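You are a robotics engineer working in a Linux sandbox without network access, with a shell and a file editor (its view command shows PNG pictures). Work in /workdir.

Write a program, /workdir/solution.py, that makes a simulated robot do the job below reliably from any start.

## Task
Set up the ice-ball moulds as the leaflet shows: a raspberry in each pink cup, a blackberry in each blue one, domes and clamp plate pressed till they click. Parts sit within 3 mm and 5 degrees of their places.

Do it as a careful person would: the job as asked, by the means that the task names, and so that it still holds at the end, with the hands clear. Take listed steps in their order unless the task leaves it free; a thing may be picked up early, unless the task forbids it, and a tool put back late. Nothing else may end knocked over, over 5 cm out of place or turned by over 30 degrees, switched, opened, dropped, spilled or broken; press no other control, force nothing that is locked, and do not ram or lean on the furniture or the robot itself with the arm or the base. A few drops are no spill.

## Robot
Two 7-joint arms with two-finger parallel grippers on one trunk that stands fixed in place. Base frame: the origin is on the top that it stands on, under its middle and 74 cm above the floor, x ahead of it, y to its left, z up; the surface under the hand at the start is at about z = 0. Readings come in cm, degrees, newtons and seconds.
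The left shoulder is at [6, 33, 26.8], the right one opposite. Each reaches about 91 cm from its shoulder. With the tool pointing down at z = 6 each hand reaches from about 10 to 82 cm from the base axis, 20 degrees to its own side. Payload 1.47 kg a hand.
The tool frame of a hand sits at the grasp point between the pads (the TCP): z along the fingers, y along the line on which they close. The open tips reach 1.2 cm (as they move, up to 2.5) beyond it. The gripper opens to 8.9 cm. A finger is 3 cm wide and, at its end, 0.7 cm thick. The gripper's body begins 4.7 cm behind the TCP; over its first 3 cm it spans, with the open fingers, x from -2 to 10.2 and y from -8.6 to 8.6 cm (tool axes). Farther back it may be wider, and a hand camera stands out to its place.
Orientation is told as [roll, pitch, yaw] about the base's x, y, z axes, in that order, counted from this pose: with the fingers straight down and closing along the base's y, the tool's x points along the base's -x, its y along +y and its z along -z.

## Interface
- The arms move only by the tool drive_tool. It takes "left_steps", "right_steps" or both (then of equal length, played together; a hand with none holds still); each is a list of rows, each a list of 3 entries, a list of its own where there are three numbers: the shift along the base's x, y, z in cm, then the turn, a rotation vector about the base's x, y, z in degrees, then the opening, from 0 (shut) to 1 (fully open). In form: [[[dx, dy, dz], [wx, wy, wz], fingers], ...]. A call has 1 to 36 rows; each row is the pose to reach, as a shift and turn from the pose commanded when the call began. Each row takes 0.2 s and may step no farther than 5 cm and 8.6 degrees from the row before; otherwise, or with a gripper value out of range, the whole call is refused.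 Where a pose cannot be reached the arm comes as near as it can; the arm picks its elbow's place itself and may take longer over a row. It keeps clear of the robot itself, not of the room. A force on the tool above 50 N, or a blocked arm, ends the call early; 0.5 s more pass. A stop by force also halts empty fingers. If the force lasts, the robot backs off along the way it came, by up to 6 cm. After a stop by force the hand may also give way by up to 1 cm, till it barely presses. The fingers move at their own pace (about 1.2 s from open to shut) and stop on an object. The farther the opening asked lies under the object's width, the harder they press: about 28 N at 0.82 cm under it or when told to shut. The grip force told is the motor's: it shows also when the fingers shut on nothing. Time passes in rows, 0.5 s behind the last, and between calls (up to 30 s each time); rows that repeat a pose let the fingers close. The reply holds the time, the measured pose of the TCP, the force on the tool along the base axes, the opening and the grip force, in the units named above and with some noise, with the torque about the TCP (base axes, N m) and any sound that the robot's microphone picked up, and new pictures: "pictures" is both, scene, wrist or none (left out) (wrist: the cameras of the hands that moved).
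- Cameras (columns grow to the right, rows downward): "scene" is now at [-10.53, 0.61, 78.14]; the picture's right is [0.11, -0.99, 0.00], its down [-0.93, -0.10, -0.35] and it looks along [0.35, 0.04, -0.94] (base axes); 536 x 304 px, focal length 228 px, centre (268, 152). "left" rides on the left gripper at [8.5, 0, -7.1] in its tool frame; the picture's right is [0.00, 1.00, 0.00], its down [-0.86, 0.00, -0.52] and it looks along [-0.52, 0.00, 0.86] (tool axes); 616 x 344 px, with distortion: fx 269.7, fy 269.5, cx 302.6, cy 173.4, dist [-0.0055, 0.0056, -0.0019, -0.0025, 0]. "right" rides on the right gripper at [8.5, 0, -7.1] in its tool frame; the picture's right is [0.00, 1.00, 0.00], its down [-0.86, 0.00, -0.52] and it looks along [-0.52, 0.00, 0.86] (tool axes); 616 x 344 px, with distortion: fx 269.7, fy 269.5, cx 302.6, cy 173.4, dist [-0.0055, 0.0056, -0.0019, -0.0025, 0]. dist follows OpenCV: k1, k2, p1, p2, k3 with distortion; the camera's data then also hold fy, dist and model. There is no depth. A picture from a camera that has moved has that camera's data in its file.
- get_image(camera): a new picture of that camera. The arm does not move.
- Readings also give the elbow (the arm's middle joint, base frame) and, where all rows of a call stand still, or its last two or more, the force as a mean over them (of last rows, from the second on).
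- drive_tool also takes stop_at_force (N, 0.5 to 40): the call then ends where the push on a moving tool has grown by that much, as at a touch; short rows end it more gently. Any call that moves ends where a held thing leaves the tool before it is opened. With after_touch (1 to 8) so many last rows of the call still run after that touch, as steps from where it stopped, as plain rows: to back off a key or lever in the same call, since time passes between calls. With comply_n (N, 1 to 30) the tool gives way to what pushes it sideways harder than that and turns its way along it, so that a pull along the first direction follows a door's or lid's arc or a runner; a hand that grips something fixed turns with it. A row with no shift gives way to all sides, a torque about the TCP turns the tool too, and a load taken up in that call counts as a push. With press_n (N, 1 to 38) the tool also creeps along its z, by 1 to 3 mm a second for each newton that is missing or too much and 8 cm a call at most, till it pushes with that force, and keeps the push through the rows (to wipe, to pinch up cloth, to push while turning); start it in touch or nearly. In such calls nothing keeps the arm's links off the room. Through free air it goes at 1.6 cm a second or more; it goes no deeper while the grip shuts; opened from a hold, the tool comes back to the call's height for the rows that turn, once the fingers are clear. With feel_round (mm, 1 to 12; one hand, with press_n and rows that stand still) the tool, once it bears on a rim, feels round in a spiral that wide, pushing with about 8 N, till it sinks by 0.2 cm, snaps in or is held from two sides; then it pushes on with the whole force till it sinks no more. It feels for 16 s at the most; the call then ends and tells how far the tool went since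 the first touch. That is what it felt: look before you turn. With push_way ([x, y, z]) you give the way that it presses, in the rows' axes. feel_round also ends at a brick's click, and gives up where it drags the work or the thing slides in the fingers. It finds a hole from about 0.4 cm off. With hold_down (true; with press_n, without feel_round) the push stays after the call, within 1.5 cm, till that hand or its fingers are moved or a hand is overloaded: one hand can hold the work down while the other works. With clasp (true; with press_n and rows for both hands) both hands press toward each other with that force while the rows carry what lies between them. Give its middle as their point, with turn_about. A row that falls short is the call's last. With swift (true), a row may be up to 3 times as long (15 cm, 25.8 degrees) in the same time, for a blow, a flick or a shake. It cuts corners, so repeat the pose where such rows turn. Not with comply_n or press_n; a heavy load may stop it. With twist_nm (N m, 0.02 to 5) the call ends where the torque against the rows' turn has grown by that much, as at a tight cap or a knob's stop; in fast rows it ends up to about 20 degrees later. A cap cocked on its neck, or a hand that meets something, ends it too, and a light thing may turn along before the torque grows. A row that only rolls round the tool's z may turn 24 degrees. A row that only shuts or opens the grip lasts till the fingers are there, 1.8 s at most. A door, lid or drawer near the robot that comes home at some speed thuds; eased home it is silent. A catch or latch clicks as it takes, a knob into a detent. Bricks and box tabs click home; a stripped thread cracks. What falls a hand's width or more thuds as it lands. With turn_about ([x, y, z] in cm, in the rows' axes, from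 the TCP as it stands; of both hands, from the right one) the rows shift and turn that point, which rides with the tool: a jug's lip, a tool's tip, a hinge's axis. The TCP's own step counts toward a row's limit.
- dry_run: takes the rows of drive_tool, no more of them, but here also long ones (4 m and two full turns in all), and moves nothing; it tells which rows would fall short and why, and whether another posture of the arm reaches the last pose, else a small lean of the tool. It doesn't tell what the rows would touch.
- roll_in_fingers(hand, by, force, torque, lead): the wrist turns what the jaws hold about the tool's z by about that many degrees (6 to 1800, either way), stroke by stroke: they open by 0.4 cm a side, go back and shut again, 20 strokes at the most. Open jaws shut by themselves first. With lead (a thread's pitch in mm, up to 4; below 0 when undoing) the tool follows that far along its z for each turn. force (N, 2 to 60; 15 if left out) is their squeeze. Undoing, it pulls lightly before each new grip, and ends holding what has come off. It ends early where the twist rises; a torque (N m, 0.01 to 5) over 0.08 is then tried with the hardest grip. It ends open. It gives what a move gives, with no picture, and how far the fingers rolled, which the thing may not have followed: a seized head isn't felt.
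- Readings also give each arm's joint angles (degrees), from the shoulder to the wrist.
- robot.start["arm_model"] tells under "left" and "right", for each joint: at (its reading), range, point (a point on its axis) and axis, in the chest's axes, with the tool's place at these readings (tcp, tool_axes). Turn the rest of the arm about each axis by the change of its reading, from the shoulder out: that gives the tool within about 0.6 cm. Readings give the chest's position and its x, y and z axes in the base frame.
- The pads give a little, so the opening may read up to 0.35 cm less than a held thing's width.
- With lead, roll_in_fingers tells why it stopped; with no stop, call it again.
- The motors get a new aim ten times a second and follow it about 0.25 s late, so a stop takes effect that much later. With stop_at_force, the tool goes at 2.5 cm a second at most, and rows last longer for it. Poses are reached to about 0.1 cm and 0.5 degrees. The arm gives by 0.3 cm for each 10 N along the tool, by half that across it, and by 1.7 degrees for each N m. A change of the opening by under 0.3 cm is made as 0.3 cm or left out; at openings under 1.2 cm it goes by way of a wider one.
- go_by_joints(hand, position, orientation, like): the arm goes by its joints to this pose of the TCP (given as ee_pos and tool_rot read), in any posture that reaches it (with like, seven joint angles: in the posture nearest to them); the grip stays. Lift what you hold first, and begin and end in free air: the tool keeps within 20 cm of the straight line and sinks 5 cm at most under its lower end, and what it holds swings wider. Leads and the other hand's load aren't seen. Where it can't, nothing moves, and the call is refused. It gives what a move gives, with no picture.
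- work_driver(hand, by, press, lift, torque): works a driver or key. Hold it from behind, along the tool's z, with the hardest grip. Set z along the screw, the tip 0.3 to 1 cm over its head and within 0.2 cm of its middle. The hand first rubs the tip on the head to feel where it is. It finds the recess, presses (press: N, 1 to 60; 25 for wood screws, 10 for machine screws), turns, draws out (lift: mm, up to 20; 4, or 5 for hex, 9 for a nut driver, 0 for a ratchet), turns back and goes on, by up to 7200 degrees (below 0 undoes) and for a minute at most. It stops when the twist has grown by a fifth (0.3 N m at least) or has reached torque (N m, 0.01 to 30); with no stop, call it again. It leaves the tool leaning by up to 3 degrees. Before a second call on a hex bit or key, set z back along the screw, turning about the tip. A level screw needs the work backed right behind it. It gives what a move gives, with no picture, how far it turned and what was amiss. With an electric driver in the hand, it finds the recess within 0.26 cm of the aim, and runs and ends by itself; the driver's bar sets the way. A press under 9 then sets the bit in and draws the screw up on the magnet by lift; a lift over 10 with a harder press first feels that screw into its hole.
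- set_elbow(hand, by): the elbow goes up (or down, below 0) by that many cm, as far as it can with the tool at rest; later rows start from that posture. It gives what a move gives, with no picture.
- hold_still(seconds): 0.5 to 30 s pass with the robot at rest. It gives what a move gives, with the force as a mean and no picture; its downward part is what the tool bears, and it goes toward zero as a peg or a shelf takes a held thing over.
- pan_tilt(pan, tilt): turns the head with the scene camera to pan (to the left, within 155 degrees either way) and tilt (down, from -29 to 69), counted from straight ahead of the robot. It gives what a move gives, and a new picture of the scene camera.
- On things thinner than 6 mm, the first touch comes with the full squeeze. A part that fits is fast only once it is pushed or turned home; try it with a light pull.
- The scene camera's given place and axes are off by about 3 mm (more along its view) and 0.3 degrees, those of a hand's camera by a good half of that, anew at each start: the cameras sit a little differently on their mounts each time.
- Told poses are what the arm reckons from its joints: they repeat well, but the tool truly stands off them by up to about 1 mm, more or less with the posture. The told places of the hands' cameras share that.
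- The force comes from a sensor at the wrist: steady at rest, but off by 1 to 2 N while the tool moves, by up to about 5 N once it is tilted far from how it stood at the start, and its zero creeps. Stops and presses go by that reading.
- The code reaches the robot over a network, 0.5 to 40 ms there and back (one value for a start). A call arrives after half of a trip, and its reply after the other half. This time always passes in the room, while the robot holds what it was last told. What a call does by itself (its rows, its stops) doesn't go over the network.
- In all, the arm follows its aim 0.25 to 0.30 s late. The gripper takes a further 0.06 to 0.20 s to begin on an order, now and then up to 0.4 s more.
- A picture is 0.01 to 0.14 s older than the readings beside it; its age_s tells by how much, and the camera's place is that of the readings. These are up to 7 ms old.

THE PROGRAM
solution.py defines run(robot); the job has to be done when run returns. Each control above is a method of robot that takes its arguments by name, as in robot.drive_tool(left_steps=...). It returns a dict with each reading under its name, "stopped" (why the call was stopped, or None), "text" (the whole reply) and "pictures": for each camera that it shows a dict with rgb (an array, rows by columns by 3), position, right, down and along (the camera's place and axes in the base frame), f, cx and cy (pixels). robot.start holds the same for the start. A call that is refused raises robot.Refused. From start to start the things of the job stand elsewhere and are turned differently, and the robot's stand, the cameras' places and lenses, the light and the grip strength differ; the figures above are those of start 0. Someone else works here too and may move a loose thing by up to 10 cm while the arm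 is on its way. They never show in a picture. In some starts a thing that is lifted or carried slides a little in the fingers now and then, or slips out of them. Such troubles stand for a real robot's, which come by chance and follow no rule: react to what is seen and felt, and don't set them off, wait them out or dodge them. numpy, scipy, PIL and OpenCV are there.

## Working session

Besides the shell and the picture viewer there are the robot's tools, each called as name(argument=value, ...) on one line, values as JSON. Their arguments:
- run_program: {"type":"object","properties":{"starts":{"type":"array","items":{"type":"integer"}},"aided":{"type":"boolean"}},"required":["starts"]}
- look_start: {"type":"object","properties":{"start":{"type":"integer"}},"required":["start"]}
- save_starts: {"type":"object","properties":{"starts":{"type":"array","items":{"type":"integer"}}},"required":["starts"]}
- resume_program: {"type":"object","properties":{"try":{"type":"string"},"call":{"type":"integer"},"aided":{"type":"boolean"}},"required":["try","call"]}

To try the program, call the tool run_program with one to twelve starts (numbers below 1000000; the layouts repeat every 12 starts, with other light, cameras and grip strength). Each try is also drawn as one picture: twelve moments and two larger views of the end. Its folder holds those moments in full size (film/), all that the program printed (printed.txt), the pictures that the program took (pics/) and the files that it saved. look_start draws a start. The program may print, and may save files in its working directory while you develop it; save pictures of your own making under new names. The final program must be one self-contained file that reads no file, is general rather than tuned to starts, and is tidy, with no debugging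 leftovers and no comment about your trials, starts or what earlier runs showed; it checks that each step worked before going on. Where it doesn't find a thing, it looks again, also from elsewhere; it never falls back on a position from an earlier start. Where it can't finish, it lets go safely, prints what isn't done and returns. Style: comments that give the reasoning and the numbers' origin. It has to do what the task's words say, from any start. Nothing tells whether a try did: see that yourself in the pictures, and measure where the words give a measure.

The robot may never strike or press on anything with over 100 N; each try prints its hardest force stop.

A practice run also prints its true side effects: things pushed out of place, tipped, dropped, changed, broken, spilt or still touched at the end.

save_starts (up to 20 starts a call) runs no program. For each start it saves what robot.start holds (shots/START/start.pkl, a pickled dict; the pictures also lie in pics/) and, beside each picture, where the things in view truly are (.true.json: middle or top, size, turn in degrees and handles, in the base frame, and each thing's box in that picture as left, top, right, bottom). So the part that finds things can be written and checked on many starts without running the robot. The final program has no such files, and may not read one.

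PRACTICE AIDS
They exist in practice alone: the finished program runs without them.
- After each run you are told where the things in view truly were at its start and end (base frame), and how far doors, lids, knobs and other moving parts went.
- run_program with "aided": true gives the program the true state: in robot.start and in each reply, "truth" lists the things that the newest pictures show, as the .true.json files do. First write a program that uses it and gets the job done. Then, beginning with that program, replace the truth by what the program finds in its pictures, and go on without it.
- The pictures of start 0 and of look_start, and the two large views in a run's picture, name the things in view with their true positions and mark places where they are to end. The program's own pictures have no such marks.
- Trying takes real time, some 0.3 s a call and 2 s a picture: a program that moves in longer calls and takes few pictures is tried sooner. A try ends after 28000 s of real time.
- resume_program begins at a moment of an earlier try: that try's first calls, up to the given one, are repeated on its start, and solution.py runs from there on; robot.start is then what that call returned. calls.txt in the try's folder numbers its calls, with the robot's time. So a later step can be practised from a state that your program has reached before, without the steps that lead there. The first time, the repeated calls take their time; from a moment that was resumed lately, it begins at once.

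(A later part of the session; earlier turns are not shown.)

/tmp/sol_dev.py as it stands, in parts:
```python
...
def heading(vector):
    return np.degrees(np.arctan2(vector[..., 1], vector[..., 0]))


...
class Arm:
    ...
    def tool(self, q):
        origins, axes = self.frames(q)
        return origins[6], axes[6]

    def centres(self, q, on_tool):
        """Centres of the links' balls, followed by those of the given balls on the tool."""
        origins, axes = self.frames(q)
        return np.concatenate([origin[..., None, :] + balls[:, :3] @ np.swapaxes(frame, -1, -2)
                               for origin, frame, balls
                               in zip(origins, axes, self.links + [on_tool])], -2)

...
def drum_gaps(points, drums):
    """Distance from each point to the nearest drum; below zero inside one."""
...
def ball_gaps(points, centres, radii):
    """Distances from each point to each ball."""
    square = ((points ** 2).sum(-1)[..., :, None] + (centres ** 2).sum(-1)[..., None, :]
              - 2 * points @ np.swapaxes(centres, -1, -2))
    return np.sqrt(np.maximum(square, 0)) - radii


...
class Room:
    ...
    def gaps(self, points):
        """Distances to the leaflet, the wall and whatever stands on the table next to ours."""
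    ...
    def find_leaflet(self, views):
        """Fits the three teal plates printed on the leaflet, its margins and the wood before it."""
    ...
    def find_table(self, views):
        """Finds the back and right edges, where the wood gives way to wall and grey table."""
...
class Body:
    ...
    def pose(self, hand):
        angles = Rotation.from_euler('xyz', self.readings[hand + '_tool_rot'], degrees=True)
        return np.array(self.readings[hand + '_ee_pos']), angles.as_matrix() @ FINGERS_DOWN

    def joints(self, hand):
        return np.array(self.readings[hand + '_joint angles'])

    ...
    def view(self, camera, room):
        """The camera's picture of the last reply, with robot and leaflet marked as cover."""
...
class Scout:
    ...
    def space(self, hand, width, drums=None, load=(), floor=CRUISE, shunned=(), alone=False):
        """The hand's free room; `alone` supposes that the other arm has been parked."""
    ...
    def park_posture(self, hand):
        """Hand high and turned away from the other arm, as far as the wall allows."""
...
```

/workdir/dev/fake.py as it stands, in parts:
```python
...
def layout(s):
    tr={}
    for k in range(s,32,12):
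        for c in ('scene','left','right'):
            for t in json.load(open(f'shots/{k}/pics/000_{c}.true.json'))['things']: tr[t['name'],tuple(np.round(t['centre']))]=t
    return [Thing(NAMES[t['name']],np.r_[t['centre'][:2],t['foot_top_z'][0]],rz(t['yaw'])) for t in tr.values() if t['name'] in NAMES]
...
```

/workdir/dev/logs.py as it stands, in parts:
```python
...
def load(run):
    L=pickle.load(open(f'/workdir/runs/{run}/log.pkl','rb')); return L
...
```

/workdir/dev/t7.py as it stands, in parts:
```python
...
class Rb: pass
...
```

```bash
cd /workdir
cat > dev/p1.py <<'E'
exec(open('dev/fake.py').read().split("for s in map")[0])
def setup(s):
    rb=Rb(); rb.start=st=pickle.load(open(f'shots/{s}/start.pkl','rb')); J=Job(rb); b=J.body; m=J.map
    m.room.find_leaflet([b.view(c,m.room) for c in st['pictures']]); m.room.find_table([b.view(c,m.room) for c in ('scene','left','right')])
    L=layout(s); m.tray=[t for t in L if t.kind=='tray'][0]; m.loose=[t for t in L if t.kind!='tray']; b.readings=dict(st); return J
def why(sp,q):
    P=sp.arm.centres(q,sp.on_tool).astype(np.float32)
    own=(ball_gaps(P,P[sp.inner],sp.radii[sp.inner])+sp.apart).min(-1)-.8; oth=ball_gaps(P,sp.other[:,:3],sp.other[:,3]).min(-1)-.8
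    T={'own':own,'other':oth,'mast':drum_gaps(P,MAST)-.8,'floor':P[:,2]-sp.floor,'drums':drum_gaps(P,sp.drums),'room':sp.room.gaps(P)}
    return ' '.join(f'{k} {(v-sp.padded)[sp.moving].min():.1f}({np.where(sp.moving,v-sp.padded,99).argmin()})' for k,v in T.items())
if __name__=='__main__':
  for s in range(12):
    J=setup(s); b=J.body
    print(s,'table',heading(J.map.room.table[1][:,0]).round())
    for h in HANDS:
        sp=J.space(h,8.88,floor=12); p=J.park_posture(h)
        print('  ',h,b.pose(h)[0],b.joints(h),why(sp,b.joints(h)),'\n       park',p[0],b.arms[h].tool(p)[0].round(),why(sp,p))
E
python3 dev/p1.py
```

```text
0 table -91.0
   left [33.91 41.25 34.28] [-38.9 -38.2  15.2 130.    9.4  87.3 152.7] own 14.6(38) other 24.3(58) mast 13.6(14) floor 19.2(6) drums 16.5(6) room 23.0(49) 
       park -65.0 [21. 65. 39.] own 15.1(35) other 26.9(8) mast 18.4(12) floor 19.2(6) drums 16.9(6) room 34.3(6)
   right [46.26  1.93 29.01] [  32.7   10.8    9.2   93.6   -1.8   75.8 -137.8] own 16.5(35) other 24.3(48) mast 17.3(7) floor 15.5(39) drums 14.9(6) room 9.3(49) 
       park -65.0 [ 21. -65.  39.] own 15.1(35) other 37.0(12) mast 18.4(12) floor 19.2(6) drums 16.9(6) room 9.0(39)
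1 table -44.0
   left [46.26 -0.21 25.9 ] [  25.1    9.3   15.6  100.9   -2.7   70.2 -138.7] own 16.9(35) other 28.4(38) mast 17.2(7) floor 12.4(49) drums 15.0(6) room 3.9(39) 
       park -115.0 [-9. 65. 39.] own 15.1(35) other 35.5(15) mast 17.8(15) floor 19.2(6) drums 17.0(6) room 9.2(48)
   right [ 33.33 -50.93  35.67] [-54.9 -30.5  15.6 122.8   7.9  86.8 138.2] own 15.4(35) other 27.8(7) mast 15.6(13) floor 19.2(6) drums 16.8(6) room 41.3(58) 
       park -65.0 [ 21. -65.  39.] own 15.1(35) other 28.0(7) mast 18.4(12) floor 19.2(6) drums 17.0(6) room 35.2(38)
2 table -90.0
   left [36.05 29.04 34.19] [  47.2  -39.9  -26.8  128.2  -16.8   88.6 -153.6] own 14.3(38) other 12.9(58) mast 18.9(6) floor 19.2(6) drums 14.7(6) room 28.3(49) 
       park -65.0 [21. 65. 39.] own 15.1(35) other 27.7(8) mast 18.4(12) floor 19.2(6) drums 17.0(6) room 42.2(6)
   right [46.23  1.23 35.21] [  30.8   10.6   11.    83.8   -2.1   85.7 -138.2] own 15.5(35) other 12.9(48) mast 17.3(7) floor 19.2(6) drums 14.9(6) room 15.4(49) 
       park -65.0 [ 21. -65.  39.] own 15.1(35) other 44.4(8) mast 18.5(12) floor 19.2(6) drums 17.0(6) room 9.1(39)
3 table -45.0
   left [49.2  -1.96 26.47] [  26.2   16.1   15.    91.2   -4.3   73.3 -138.1] own 16.7(35) other 25.2(58) mast 17.1(7) floor 13.0(49) drums 15.0(6) room 6.8(39) 
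       park -110.0 [-6. 67. 39.] own 15.1(35) other 31.5(15) mast 17.8(15) floor 19.2(6) drums 17.0(6) room 8.1(48)
   right [ 34.72 -40.62  33.91] [-53.9 -41.   26.1 129.4  16.8  88.7 146. ] own 14.9(38) other 25.2(48) mast 10.6(14) floor 19.2(6) drums 16.8(6) room 41.4(39) 
       park -65.0 [ 21. -65.  39.] own 15.1(35) other 28.8(7) mast 18.4(12) floor 19.2(6) drums 17.0(6) room 34.2(38)
4 table -90.0
   left [ 6.84 73.03 35.66] [-87.  -14.9  -1.6 111.3  -0.4  83.6  91.6] own 15.7(35) other 22.0(8) mast 21.2(15) floor 19.2(6) drums 17.1(6) room 36.9(6) 
       park -65.0 [21. 65. 39.] own 15.1(35) other 21.5(7) mast 18.4(12) floor 19.2(6) drums 16.9(6) room 37.2(6)
   right [45.33  9.12 28.85] [  43.6   20.     4.3   81.1   -1.4   78.9 -132.2] own 16.2(35) other 22.6(38) mast 17.2(7) floor 15.5(49) drums 14.7(6) room 11.3(49) 
       park -65.0 [ 21. -65.  39.] own 15.1(35) other 41.6(12) mast 18.4(12) floor 19.2(6) drums 16.9(6) room 9.1(39)
5 table -45.0
   left [45.76 -6.59 22.53] [  33.4   18.1   13.3   94.7   -4.4   67.8 -132.2] own 17.1(35) other 22.7(58) mast 17.1(7) floor 9.1(49) drums 14.9(6) room 7.8(39) 
       park -110.0 [-6. 67. 39.] own 15.1(35) other 38.7(15) mast 17.8(15) floor 19.2(6) drums 17.0(6) room 7.9(48)
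   right [ 43.09 -47.36  25.06] [-66.9 -19.6  40.9 127.9  13.9  67.9 147. ] own 15.0(21) other 22.7(48) mast 19.3(12) floor 11.6(49) drums 17.0(6) room 35.6(58) 
       park -65.0 [ 21. -65.  39.] own 15.1(35) other 23.2(7) mast 18.4(12) floor 19.2(6) drums 17.0(6) room 33.7(38)
6 table -135.0
   left [37.94 51.62 31.07] [-44.  -21.8  11.4 124.4   4.3  77.  145.7] own 16.4(35) other 20.8(7) mast 18.9(8) floor 17.7(51) drums 16.5(6) room 40.8(49) 
       park -65.0 [21. 65. 39.] own 15.1(35) other 19.9(8) mast 18.4(12) floor 19.2(6) drums 16.9(6) room 44.8(6)
   right [38.94  4.5  31.06] [  43.     3.8    5.9   98.8   -0.5   77.4 -131. ] own 16.3(35) other 21.4(38) mast 18.1(7) floor 17.7(41) drums 14.7(6) room 16.6(49) 
       park -110.0 [ -6. -67.  39.] own 15.1(35) other 39.5(12) mast 17.9(15) floor 19.2(6) drums 17.0(6) room 8.3(58)
7 table -90.0
   left [46.23 -1.33 26.99] [  30.1   10.2   11.4   97.8   -2.1   72.1 -138.1] own 16.8(35) other 28.1(38) mast 17.3(7) floor 13.5(41) drums 14.9(6) room 5.8(36) 
       park -65.0 [21. 65. 39.] own 15.1(35) other 40.2(12) mast 18.4(12) floor 19.2(6) drums 17.0(6) room 44.6(6)
   right [ 42.26 -50.59  24.88] [-73.3 -18.9  42.7 127.3  13.9  67.4 142.3] own 15.0(21) other 27.5(8) mast 19.7(12) floor 11.5(51) drums 17.0(6) room 20.7(39) 
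       park -65.0 [ 21. -65.  39.] own 15.1(35) other 27.2(7) mast 18.4(12) floor 19.2(6) drums 17.0(6) room 15.8(38)
8 table -135.0
   left [38.7  51.09 33.95] [-47.1 -21.2  14.8 118.9   5.4  81.7 146.1] own 15.9(37) other 22.4(7) mast 19.2(9) floor 19.2(6) drums 16.7(6) room 41.8(49) 
       park -65.0 [21. 65. 39.] own 15.1(35) other 21.8(7) mast 18.4(12) floor 19.2(6) drums 17.0(6) room 42.2(6)
   right [45.5   8.38 26.56] [  42.7   19.1    4.5   86.2   -1.6   74.8 -132.7] own 16.6(35) other 23.0(38) mast 17.2(7) floor 13.1(41) drums 14.7(6) room 9.1(49) 
       park -110.0 [ -6. -67.  39.] own 15.1(35) other 39.7(12) mast 17.8(15) floor 19.2(6) drums 17.0(6) room 8.4(58)
9 table -46.0
   left [46.18  2.86 27.56] [  24.4    4.8   13.   103.4   -1.2   71.8 -142.3] own 16.8(35) other 21.3(58) mast 17.3(7) floor 14.2(41) drums 15.0(6) room 1.0(39) 
       park -105.0 [-3. 68. 39.] own 15.1(35) other 47.0(11) mast 18.0(15) floor 19.2(6) drums 17.0(6) room 7.5(48)
   right [ 33.42 -31.99  35.51] [  58.8  -51.7  -32.2  128.1  -25.1   98.1 -146. ] own 13.1(38) other 21.3(48) mast 19.9(6) floor 19.2(6) drums 14.6(6) room 36.4(39) 
       park -65.0 [ 21. -65.  39.] own 15.1(35) other 30.3(8) mast 18.4(12) floor 19.2(6) drums 16.7(6) room 22.7(38)
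10 table -90.0
   left [52.44 -0.35 25.31] [  16.9   20.5   23.    88.1   -8.2   73.2 -139. ] own 16.7(35) other 24.2(58) mast 17.4(7) floor 11.8(49) drums 15.2(6) room 11.2(49) 
       park -65.0 [21. 65. 39.] own 15.1(35) other 35.2(13) mast 18.4(12) floor 19.2(6) drums 16.9(6) room 49.9(48)
   right [ 43.37 -40.98  30.77] [-68.2 -28.9  44.9 122.   20.3  80.  149.2] own 16.0(37) other 24.2(48) mast 15.8(13) floor 17.3(51) drums 17.0(6) room 16.5(36) 
       park -65.0 [ 21. -65.  39.] own 15.1(35) other 32.2(7) mast 18.4(12) floor 19.2(6) drums 16.9(6) room 15.7(48)
11 table -135.0
   left [38.82 45.38 33.31] [-47.  -27.   20.5 123.5   9.2  82.  150.2] own 15.7(37) other 27.3(58) mast 17.3(13) floor 19.2(6) drums 16.7(6) room 42.7(6) 
       park -65.0 [21. 65. 39.] own 15.1(35) other 27.9(8) mast 18.4(12) floor 19.2(6) drums 17.0(6) room 43.4(6)
   right [46.28  0.65 32.07] [  28.2    9.3   12.9   90.7   -2.1   80.3 -138.7] own 16.1(35) other 27.3(48) mast 17.3(7) floor 18.6(39) drums 15.0(6) room 8.3(49) 
       park -110.0 [ -6. -67.  39.] own 15.1(35) other 37.5(15) mast 17.9(15) floor 19.2(6) drums 17.0(6) room 8.3(58)
```

```bash
cd /workdir; wc -l src/*.py; ls dev runs
```

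```text
   77 src/a_head.py
  138 src/b_parts.py
  243 src/c_arm.py
  442 src/d_see.py
   90 src/e_body.py
   98 src/f_map.py
  574 src/g_job.py
 1662 total
dev:
build.py
c1.py
dump.py
e1.py
e2.py
e3.py
e4.py
e5.py
fake.py
k1.py
k2.py
kin0.py
l1.py
logs.py
m1.py
m2.py
m3.py
m4.py
m5.py
m6.py
m7.py
mont.py
p1.py
t1.py
t2.py
t3.py
t4.py
t5.py
t6.py
t7.py
tail.py
vis0.py
x_berry.py
xlib.py

runs:
002_start9
003_start2
004_start2
005_start2
006_start2
007_start2
009_start2
010_start2
010_start4
010_start5
011_start2
012_start2
013_start2
014_start2
015_start2
016_start2
017_start2
018_start2
019_start2
020_start2
```

```bash
cd /workdir; cat src/a_head.py src/b_parts.py src/c_arm.py
```

```text
"""Sets up the ice-ball moulds in the leaflet's order: cups, berries, domes, clamp plate.

The head and hand cameras first map the table.  Each part is then looked at from close by, picked
up, measured in the fingers, set down by sight and touch, and checked.  Long moves are planned in
joint space, since the robot itself does not keep clear of the room.

Lengths are in cm, angles in degrees, forces in N; places are in the base frame.
"""
from dataclasses import dataclass, field

import cv2
import numpy as np
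from scipy.ndimage import map_coordinates, maximum_filter
from scipy.optimize import least_squares
from scipy.sparse.csgraph import dijkstra
from scipy.spatial.transform import Rotation

HANDS = ('left', 'right')
UP = np.array([0.0, 0.0, 1.0])
FINGERS_DOWN = np.diag([-1.0, 1.0, -1.0])   # tool axes at roll = pitch = yaw = 0
FULL_WIDTH = 8.88                           # the gripper's width at opening 1


class Trouble(Exception):
    """A step did not go as planned; the text says what was seen or felt."""


def rz(angle):
    """Rotation matrices about z, for one angle or an array of them."""
    c, s = np.cos(np.radians(angle)), np.sin(np.radians(angle))
    o = np.zeros_like(c)
    return np.stack([c, -s, o, s, c, o, o, o, o + 1], -1).reshape(np.shape(c) + (3, 3))


def ry(angle):
    """Rotation matrices about y, for one angle or an array of them."""
    c, s = np.cos(np.radians(angle)), np.sin(np.radians(angle))
    o = np.zeros_like(c)
    return np.stack([c, o, s, o, o + 1, o, -s, o, c], -1).reshape(np.shape(c) + (3, 3))


def turned(vector):
    """The rotation matrix of a rotation vector in degrees."""
    return Rotation.from_rotvec(vector, degrees=True).as_matrix()


def tool_axes(yaw, tilt):
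    """Tool axes with a level closing line; a positive tilt raises the camera's side."""
    return rz(yaw) @ ry(tilt) @ FINGERS_DOWN


def heading(vector):
    return np.degrees(np.arctan2(vector[..., 1], vector[..., 0]))


def wrapped(angle, period=360):
    return (angle + period / 2) % period - period / 2


def length(vector):
    return np.linalg.norm(vector, axis=-1)


def ramp(value, zero, one):
    """0 at `zero`, 1 at `one`, linear between and level outside: a soft threshold."""
    return np.clip((value - zero) / (one - zero), 0, 1)


def lattice(*ranges):
    """All combinations of the given values, one in each row."""
    return np.stack(np.meshgrid(*ranges, indexing='ij'), -1).reshape(-1, len(ranges))


def circle(radius, z, count=48):
    return rz(np.arange(count) * 360 / count) @ np.array([radius, 0, z])


# ---------------------------------------------------------------------------------------------
# The parts.  Sizes were measured in close-up pictures and by touch.  A part's own frame has its
# origin in the middle of its underside.

@dataclass(frozen=True)
class Shape:
    drums: tuple          # (x, y, radius, bottom, top) of drums that together hold the part
    solids: tuple = ()    # drums that lie inside it and so hide what is behind them
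    rings: tuple = ()     # (x, y, radius, z) of round edges that show in pictures
    walls: tuple = ()     # (radius, bottom, top) of round walls, whose outline shows
    slab: tuple = ()      # (half side, corner radius, top) of a square base
    spot: tuple = ()      # seen from above: (height, radius inside it, ring of radii outside it)
    tips: float = 0       # height of the lowest point of the fingers as they hold it
    width: float = 0      # what the gripper then reads
    gape: float = 0       # the opening with which the fingers come down round it


WELLS = 4.3 * np.array([(1, 1), (-1, 1), (-1, -1), (1, -1)])   # also the plate's holes
WELL_FLOOR = 0.4     # the heights at which the parts end: a cup in its well,
BERRY_SEAT = 1.1     # a berry in the cup's bowl,
DOME_SEAT = 3.3      # a dome that has clicked into its cup,
PLATE_SEAT = 6.0     # and the plate on the shoulder of the post
CUP_RIM = WELL_FLOOR + 3.6
DISH_FLOOR = 0.4

TRAY = Shape(drums=tuple((x, y, 5.1, 0, 1.4) for x, y in WELLS * 1.1)
             + ((0, 0, 1.05, 0, 6.0), (0, 0, 0.7, 0, 7.1)),
             solids=((0, 0, 1.0, 1.4, 5.95),),
             rings=tuple((x, y, 3.14, 1.4) for x, y in WELLS), slab=(8.8, 3.1, 1.4),
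             spot=(1.0, 8.0, 12.0, 14.0))
CUP = Shape(drums=((0, 0, 2.9, 0, 3.6),), solids=((0, 0, 2.85, 0, 3.55),),
            rings=((0, 0, 2.9, 3.6), (0, 0, 2.6, 3.6), (0, 0, 2.9, 0)), walls=((2.9, 0.3, 3.3),),
            spot=(1.8, 2.7, 3.9, 4.9), tips=1.3, width=5.76, gape=7.5)
BERRY = Shape(drums=((0, 0, 1.15, 0, 2.3),),
              spot=(1.15, 0.9, 1.5, 2.1), tips=0.65, width=2.16, gape=3.7)
DOME = Shape(drums=((0, 0, 2.8, 0.3, 0.95), (0, 0, 2.4, 0, 1.7), (0, 0, 1.9, 0, 2.7),
                    (0, 0, 1.1, 0, 4.6)),
             solids=((0, 0, 2.45, 0, 0.7), (0, 0, 1.8, 0, 2.6), (0, 0, 1.0, 0, 4.3)),
             rings=((0, 0, 2.8, 0.85), (0, 0, 2.48, 0.95), (0, 0, 1.05, 4.5)),
             walls=((1.1, 3.0, 4.3),),
             spot=(1.1, 2.5, 3.6, 4.6), tips=2.85, width=2.17, gape=4.4)
PLATE = Shape(drums=tuple((x, y, 3.4, 0, 0.4) for x, y in WELLS * 0.85) + ((0, 0, 1.4, 0, 3.4),),
              solids=((0, 0, 1.3, 0.4, 3.3),),
              rings=tuple((x, y, 1.3, 0.4) for x, y in WELLS), slab=(6.3, 2.0, 0.4),
              spot=(0.4, 6.0, 8.5, 10.0), tips=0.75, width=2.79, gape=5.0)

SHAPES = {'tray': TRAY, 'pink cup': CUP, 'blue cup': CUP, 'raspberry': BERRY,
          'blackberry': BERRY, 'dome': DOME, 'clamp plate': PLATE}
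COUNTS = {'tray': 1, 'pink cup': 2, 'blue cup': 2, 'raspberry': 2, 'blackberry': 2, 'dome': 4,
          'clamp plate': 1}


def drum_hull(drum):
    x, y, radius, bottom, top = drum
    return np.vstack([circle(radius, bottom, 16), circle(radius, top, 16)]) + (x, y, 0)


@dataclass(eq=False)
class Thing:
    """A part and its pose."""
    kind: str
    place: np.ndarray
    axes: np.ndarray = field(default_factory=lambda: np.eye(3))
    score: float = 1.0   # how clearly it showed, 0 to 1
    doubt: float = 0.1   # how far off its place may be

    @property
    def shape(self):
        return SHAPES[self.kind]

    @property
    def yaw(self):
        return heading(self.axes[:, 0])

    def moved(self, place, axes=None):
        return Thing(self.kind, place, self.axes if axes is None else axes, self.score, self.doubt)

    def drums(self, which):
        drums = np.array(getattr(self.shape, which), float).reshape(-1, 5)
        drums[:, :2] = drums[:, :2] @ self.axes[:2, :2].T + self.place[:2]
        drums[:, 3:] += self.place[2]
        return list(drums)

    def hulls(self):
        """Corner points of the convex pieces that make up the part."""
        shape = self.shape
        if shape is BERRY:
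            pieces = [np.vstack([circle(1.12 * np.cos(a), 1.15 + 1.15 * np.sin(a), 12)
                                 for a in np.radians([-90, -55, -20, 20, 55, 90])])]
        else:
            pieces = [drum_hull(drum) for drum in shape.drums[4 * bool(shape.slab):]]
        if shape.slab:
            half, corner, top = shape.slab
            pieces.append(np.vstack([drum_hull((x, y, corner, 0, top))
                                     for x, y in np.sign(WELLS) * (half - corner)]))
        return [piece @ self.axes.T + self.place for piece in pieces]

    def outline(self, eye):
        """Points on the edges that the eye may see, and the edges' directions there."""
        shape, eye = self.shape, (eye - self.place) @ self.axes
        points, along = [], []
        for x, y, radius, z in shape.rings:
            ring = circle(radius, 0, int(16 + 12 * radius))
            points.append(ring + (x, y, z))
            along.append(np.cross(UP, ring) / radius)
        for radius, bottom, top in shape.walls:
            aside = np.degrees(np.arccos(min(1, radius / length(eye[:2]))))
            for spoke in rz(heading(eye) + np.array([-aside, aside]))[..., 0]:
                points.append(radius * spoke + np.outer(np.arange(bottom, top, 0.3), UP))
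                along.append(np.tile(UP, (len(points[-1]), 1)))
        if shape is BERRY:
            frame = np.linalg.svd((eye - 1.15 * UP)[None])[2][[1, 2, 0]]
            points.append(circle(1.08, 0.08, 36) @ frame + 1.15 * UP)
            along.append(np.cross(UP, circle(1, 0, 36)) @ frame)
        if shape.slab:
            half, corner, top = shape.slab
            steps = np.arange(corner - half, half - corner, 0.4)
            arc = circle(1, 0, 40)[1:10]
            side = np.vstack([np.c_[0 * steps + half, steps, 0 * steps],
                              corner * arc + (half - corner, half - corner, 0)])
            outward = np.vstack([np.tile((1, 0, 0), (len(steps), 1)), arc])
            for quarter in rz(np.arange(4) * 90.0):
                edge, normal = side @ quarter.T, outward @ quarter.T
                # The foot of a side shows only where that side faces the eye.
                facing = ((eye - edge) * normal).sum(-1) > 0.15 * length(eye - edge)
                points += [edge + top * UP, edge[facing]]
                along += [np.cross(UP, normal), np.cross(UP, normal[facing])]
        return np.vstack(points) @ self.axes.T + self.place, np.vstack(along) @ self.axes.T


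def drums_of(things, which='drums'):
    return [drum for thing in things for drum in thing.drums(which)]


def hulls_of(things):
    return [hull for thing in things for hull in thing.hulls()]


# ---------------------------------------------------------------------------------------------
# The arms.  For clearance, all that moves is a set of balls (x, y, z, radius) and all that stands
# is a set of upright drums (x, y, radius, bottom, top).  Sizes were measured in pictures.

# Shoulder to elbow, elbow to wrist and wrist to TCP with all joints at zero (from arm_model).
UPPER_ARM = np.array([5.25, 0, 29.3])
FOREARM = np.array([-7.75, 0, 34.25])
WRIST = np.array([-7.6, 0, 24.7])

# The right arm's links, each in the frame after its joint; the left arm is the mirror image.
LINK_BALLS = [
    [(0, 0, z, 5.0) for z in (-22, -18, -13.5, -9, -4.5, 0)],
    [(0, 7, 0, 5.0), (0, 8, 6, 4.8), (0, 7, 12, 4.8), (0, 4, 15.5, 4.9), (0, 0, 15, 4.8),
     (0, 0, 19, 4.8)],
    [(-5.25, 0, -7, 4.6), (-3, 0, -3, 4.8), (0, 0.5, 0, 5.2)],
    [(0, -7.5, 0, 4.8), (-4, -7.5, 4, 4.8), (-7.75, -6.5, 8, 4.8), (-7.75, -1, 11, 4.6),
     (-7.75, 0, 15, 4.4), (-7.75, 0, 20, 4.2)],
    [(0, 0, -11, 4.2), (0, -4, -8, 3.8), (0, -6, -4, 3.5), (0, -5, 0, 3.8)],
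    [(0, 0, 0, 4.2), (-4, 1, -2, 4.2), (-7.6, 0, -3, 4.2), (-7.6, 0, 3, 4.2), (-7.6, 0, 8, 4.0)]]

# Gripper body, the box on its back, the camera and its strut, in the tool frame.
HAND_BALLS = [(0, -2.8, -7, 2.5), (0, 0, -7, 2.4), (0, 2.8, -7, 2.5), (0, -1.8, -10.5, 3.4),
              (0, 1.8, -10.5, 3.4), (0, 0, -13.5, 3.9), (-3.8, 0, -9.2, 2.3),
              (5.8, 0, -11, 1.8), (9.2, 0, -8.1, 2.2)]

# The head's mast: foot, flat bracket with a disc at its rear, and the pole that leans back.
MAST = ([(0, 0, 5, 0, 7), (0, 0, 3, 7, 10.5), (-8.5, 0, 3.5, 8.5, 10.5)]
        + [(x, 0, 2.9, 8.5, 10.5) for x in (-5.5, -2.8, 2.5, 4.8)]
        + [(-0.25 * (z - 10), 0, 2.7, z - 2, z + 2) for z in range(12, 72, 4)]
        + [(-15, 0, 9, 70, 86)])


def tip_reach(width):
    """How far the finger tips stand beyond the TCP: they swing on links 5.5 cm long."""
    return np.sqrt(5.5 ** 2 - (width / 2 - 0.9) ** 2) - 3.0


def finger_balls(width):
    """A finger is 3 wide, 0.7 thick at the tip and 1.25 behind it; the knuckle bulges out."""
    y, z, knuckle = width / 2, tip_reach(width), 4.3 + 0.33 * width
    one = np.array([(x, y + 0.35, z - 0.35, 0.35) for x in (-1.2, 0, 1.2)]
                   + [(x, y + 0.62, z - back, 0.65) for x in (-0.9, 0.9) for back in (1.7, 3)]
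                   + [(0, y + 1.2, z - 4.6, 1.3), (0, (y + 1.2 + knuckle) / 2, z - 6, 1.4),
                      (0, knuckle, z - 7.4, 1.5)])
    return np.vstack([one, one * [1, -1, 1, 1]])


class Arm:
    """Kinematics of one arm; every method also takes arrays of postures."""

    def __init__(self, start, name):
        model = start['arm_model'][name]
        side = np.sign(model['axis'][0][2])
        self.name = name
        self.shoulder = np.add(model['point'][0], start['chest position'])
        self.sign = np.array([side, 1, side, 1, side, 1, side])
        self.low, self.high = np.array(model['range']).T
        self.links = [np.array(balls, float) * [1, side, 1, 1] for balls in LINK_BALLS]
        # The flange that the arm stands on, and the plugs behind it.
        x, y = self.shoulder[:2]
        self.foot = [(x, y, 6.4, 0, 1.5), (x - 6.5, y, 3, 0, 6)]

    def frames(self, q):
        """Origins and axes after each joint; the last frame is the tool's."""
        q = np.asarray(q, float) * self.sign
        axes = [rz(q[..., 0])]
        for joint in range(1, 7):
            axes.append(axes[-1] @ (ry if joint % 2 else rz)(q[..., joint]))
        axes[6] = axes[6] * [-1, -1, 1]
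        elbow = self.shoulder + axes[2] @ UPPER_ARM
        wrist = elbow + axes[3] @ FOREARM
        shoulder = np.broadcast_to(self.shoulder, elbow.shape)
        return [shoulder, shoulder, elbow, elbow, wrist, wrist, wrist + axes[5] @ WRIST], axes

    def tool(self, q):
        origins, axes = self.frames(q)
        return origins[6], axes[6]

    def centres(self, q, on_tool):
        """Centres of the links' balls, followed by those of the given balls on the tool."""
        origins, axes = self.frames(q)
        return np.concatenate([origin[..., None, :] + balls[:, :3] @ np.swapaxes(frame, -1, -2)
                               for origin, frame, balls
                               in zip(origins, axes, self.links + [on_tool])], -2)

    def balls(self, q, width):
        on_tool = np.vstack([HAND_BALLS, finger_balls(width)])
        return np.c_[self.centres(q, on_tool), np.vstack(self.links + [on_tool])[:, 3]]

    def solve(self, q, place, axes, rounds=8):
        """The postures next to q that reach the poses (damped least squares), and which do."""
        lever = 25.0   # weighs 25 cm like one radian
        for step in range(rounds + 1):
            origins, frames = self.frames(q)
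            twist = np.cross(frames[6], axes, axis=-2).sum(-1) / 2
            error = np.concatenate([(place - origins[6]) / lever, twist], -1)
            if step == rounds:
                aligned = (frames[6] * axes).sum((-1, -2)) > 2.9
                return q, aligned & (length(error) < 0.003)
            spins = [frames[j][..., 1 if j % 2 else 2] * self.sign[j] for j in range(7)]
            columns = np.stack([np.concatenate([np.cross(spin, origins[6] - origin) / lever,
                                                spin], -1)
                                for spin, origin in zip(spins, origins)], -1)
            rows = np.swapaxes(columns, -1, -2)
            change = rows @ np.linalg.solve(columns @ rows + 0.002 * np.eye(6), error[..., None])
            change = np.degrees(change[..., 0])
            change /= np.maximum(1, np.abs(change).max(-1, keepdims=True) / 25)
            q = np.clip(q + change, self.low + 5, self.high - 5)

    def postures(self, places, axes):
        """Several postures for each pose: elbow up or to either side, wrist plain or flipped.

        Returns the postures and, for each, the number of its pose.
        """
        seeds = [(0, 10, 0, 110, 0, 60, 0)]
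        for s in (1, -1):
            seeds += [(35 * s, 20, -40 * s, 110, 15 * s, 60, 0),
                      (70 * s, 45, -80 * s, 120, 50 * s, 70, 0),
                      (25 * s, 50, -30 * s, 155, 130 * s, -40, 0),
                      (0, 40, 0, 160, 160 * s, -25, 0)]
        index = np.repeat(np.arange(len(places)), len(seeds))
        places, axes = places[index], axes[index]
        q = np.tile(np.array(seeds, float), (len(index) // len(seeds), 1))
        q[:, 0] += heading(places - 20 * axes[..., 2] - self.shoulder)
        q *= self.sign
        roll = heading((axes[:, None, :, 0] @ self.tool(q)[1])[:, 0])
        q[:, 6] = roll * self.sign[6]
        q, reached = self.solve(q, places, axes, 20)
        return q[reached], index[reached]

    def strain(self, q):
        """A cost that is least for the upright elbow and mid-range joints, which the arm keeps."""
        spare = np.minimum(q - self.low, self.high - q)
        return (np.abs(q[..., 2]) / 60 + np.abs(q[..., 4]) / 60 + (q[..., 6] / 130) ** 2
                + 3 * (ramp(spare, 30, 5) ** 2).sum(-1))


def drum_gaps(points, drums):
    """Distance from each point to the nearest drum; below zero inside one."""
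    drums = np.asarray(drums, np.float32)
    x, y, z = (points[..., k, None] for k in range(3))
    out = np.hypot(x - drums[:, 0], y - drums[:, 1]) - drums[:, 2]
    over = np.maximum(z - drums[:, 4], drums[:, 3] - z)
    return (np.hypot(np.maximum(out, 0), np.maximum(over, 0))
            + np.minimum(np.maximum(out, over), 0)).min(-1)


def ball_gaps(points, centres, radii):
    """Distances from each point to each ball."""
    square = ((points ** 2).sum(-1)[..., :, None] + (centres ** 2).sum(-1)[..., None, :]
              - 2 * points @ np.swapaxes(centres, -1, -2))
    return np.sqrt(np.maximum(square, 0)) - radii


def travel(a, b):
    """How far apart two postures are; the joints near the hand count for less."""
    return length((a - b) * np.array([1, 1, 0.8, 0.8, 0.5, 0.5, 0.35]))


class Space:
    """The free room of one arm, with a given opening and load, while the other stands still."""

    ROBOT_MARGIN = 0.8   # extra room towards the robot's own parts, which it will not come near

    def __init__(self, arm, other_balls, room, drums, width, load, floor, shunned):
        """Hand and load stay above `floor`; the load also keeps out of the `shunned` drums."""
        self.arm, self.room, self.drums, self.shunned = arm, room, drums, shunned
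        self.other = other_balls.astype(np.float32)
        groups = arm.links + [np.array(HAND_BALLS), finger_balls(width),
                              np.reshape(load, (-1, 4))]
        self.on_tool = np.vstack(groups[6:])
        group = np.repeat(np.arange(9), [len(balls) for balls in groups])
        self.radii = np.vstack(groups)[:, 3].astype(np.float32)
        # The links' places are known to a centimetre or so, the fingers' to a millimetre.
        margin = np.array([0] + [1.2] * 5 + [0.6, 0.2, 0.2])[group]
        self.floor = np.array([1.4] * 6 + [max(floor, 1.4), floor, floor])[group]
        self.loaded = group == 8
        # The column only spins.  Balls can meet when three joints or more lie between them.
        self.moving, self.inner = group > 0, group < 4
        self.apart = np.where(np.minimum(group, 6)[:, None] - group[self.inner] >= 3, 0, 99)
        self.padded = self.radii + margin

    def slack(self, q):
        """The least clearance beyond the margins, for each posture."""
        points = self.arm.centres(q, self.on_tool).astype(np.float32)
        own = ball_gaps(points, points[..., self.inner, :], self.radii[self.inner]) + self.apart
        other = ball_gaps(points, self.other[:, :3], self.other[:, 3])
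        robot = np.minimum(np.minimum(own.min(-1), other.min(-1)), drum_gaps(points, MAST))
        gaps = np.minimum.reduce([robot - self.ROBOT_MARGIN, points[..., 2] - self.floor,
                                  drum_gaps(points, self.drums), self.room.gaps(points)])
        if len(self.shunned):
            gaps[..., self.loaded] = np.minimum(
                gaps[..., self.loaded], drum_gaps(points[..., self.loaded, :], self.shunned))
        return (gaps - self.padded)[..., self.moving].min(-1)

    def route(self, start, goal, random, refused):
        """Postures to pass on straight joint lines, or None: a roadmap that is checked lazily."""
        ends = np.array([start, goal])
        at_ends = self.slack(ends)

        def free(q):
            # 0.7 cm more than the margins is asked for, except close to a tight start or goal.
            asked = (at_ends - 0.15 + 0.04 * travel(q[:, None], ends)).min(-1)
            return self.slack(q) >= np.minimum(asked, 0.7)

        def clear(a, b):
            if any(travel(a, p) + travel(b, q) < 12 for p, q in refused):
                return False
            return free(np.linspace(a, b, int(travel(a, b) / 1.5) + 3)).all()

        nodes, known = ends, {}
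        for spread in (0, 6, 15, 30, 50, 70):
            if spread:
                # Samples lie about the direct line, mostly with the upper arm drawn back,
                # which lifts the hand.
                share = np.clip(random.uniform(-0.3, 1.3, (150, 1)), 0, 1)
                more = start + share * (goal - start) + random.normal(0, spread, (150, 7)) / 2
                more[:, 1] -= random.uniform(0, spread + 8, 150)
                more = np.clip(more, self.arm.low + 8, self.arm.high - 8)
                nodes = np.vstack([nodes, more[free(more)][:60]])
            # A stop costs like 25 degrees; long lines cost extra, as they are seldom free.
            apart = travel(nodes[:, None], nodes)
            cost = 25 + apart + apart ** 2 / 400
            for _ in range(80):
                for (a, b), passable in known.items():
                    if not passable:
                        cost[a, b] = cost[b, a] = np.inf
                before = dijkstra(cost, indices=1, return_predecessors=True)[1]
                if before[0] < 0:
                    break
                chain = [0]
                while chain[-1] != 1:
                    chain.append(before[chain[-1]])
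                for a, b in zip(chain, chain[1:]):
                    if (a, b) not in known:
                        known[a, b] = clear(nodes[a], nodes[b])
                    if not known[a, b]:
                        break
                else:
                    return list(nodes[chain[1:]])
        return None
```

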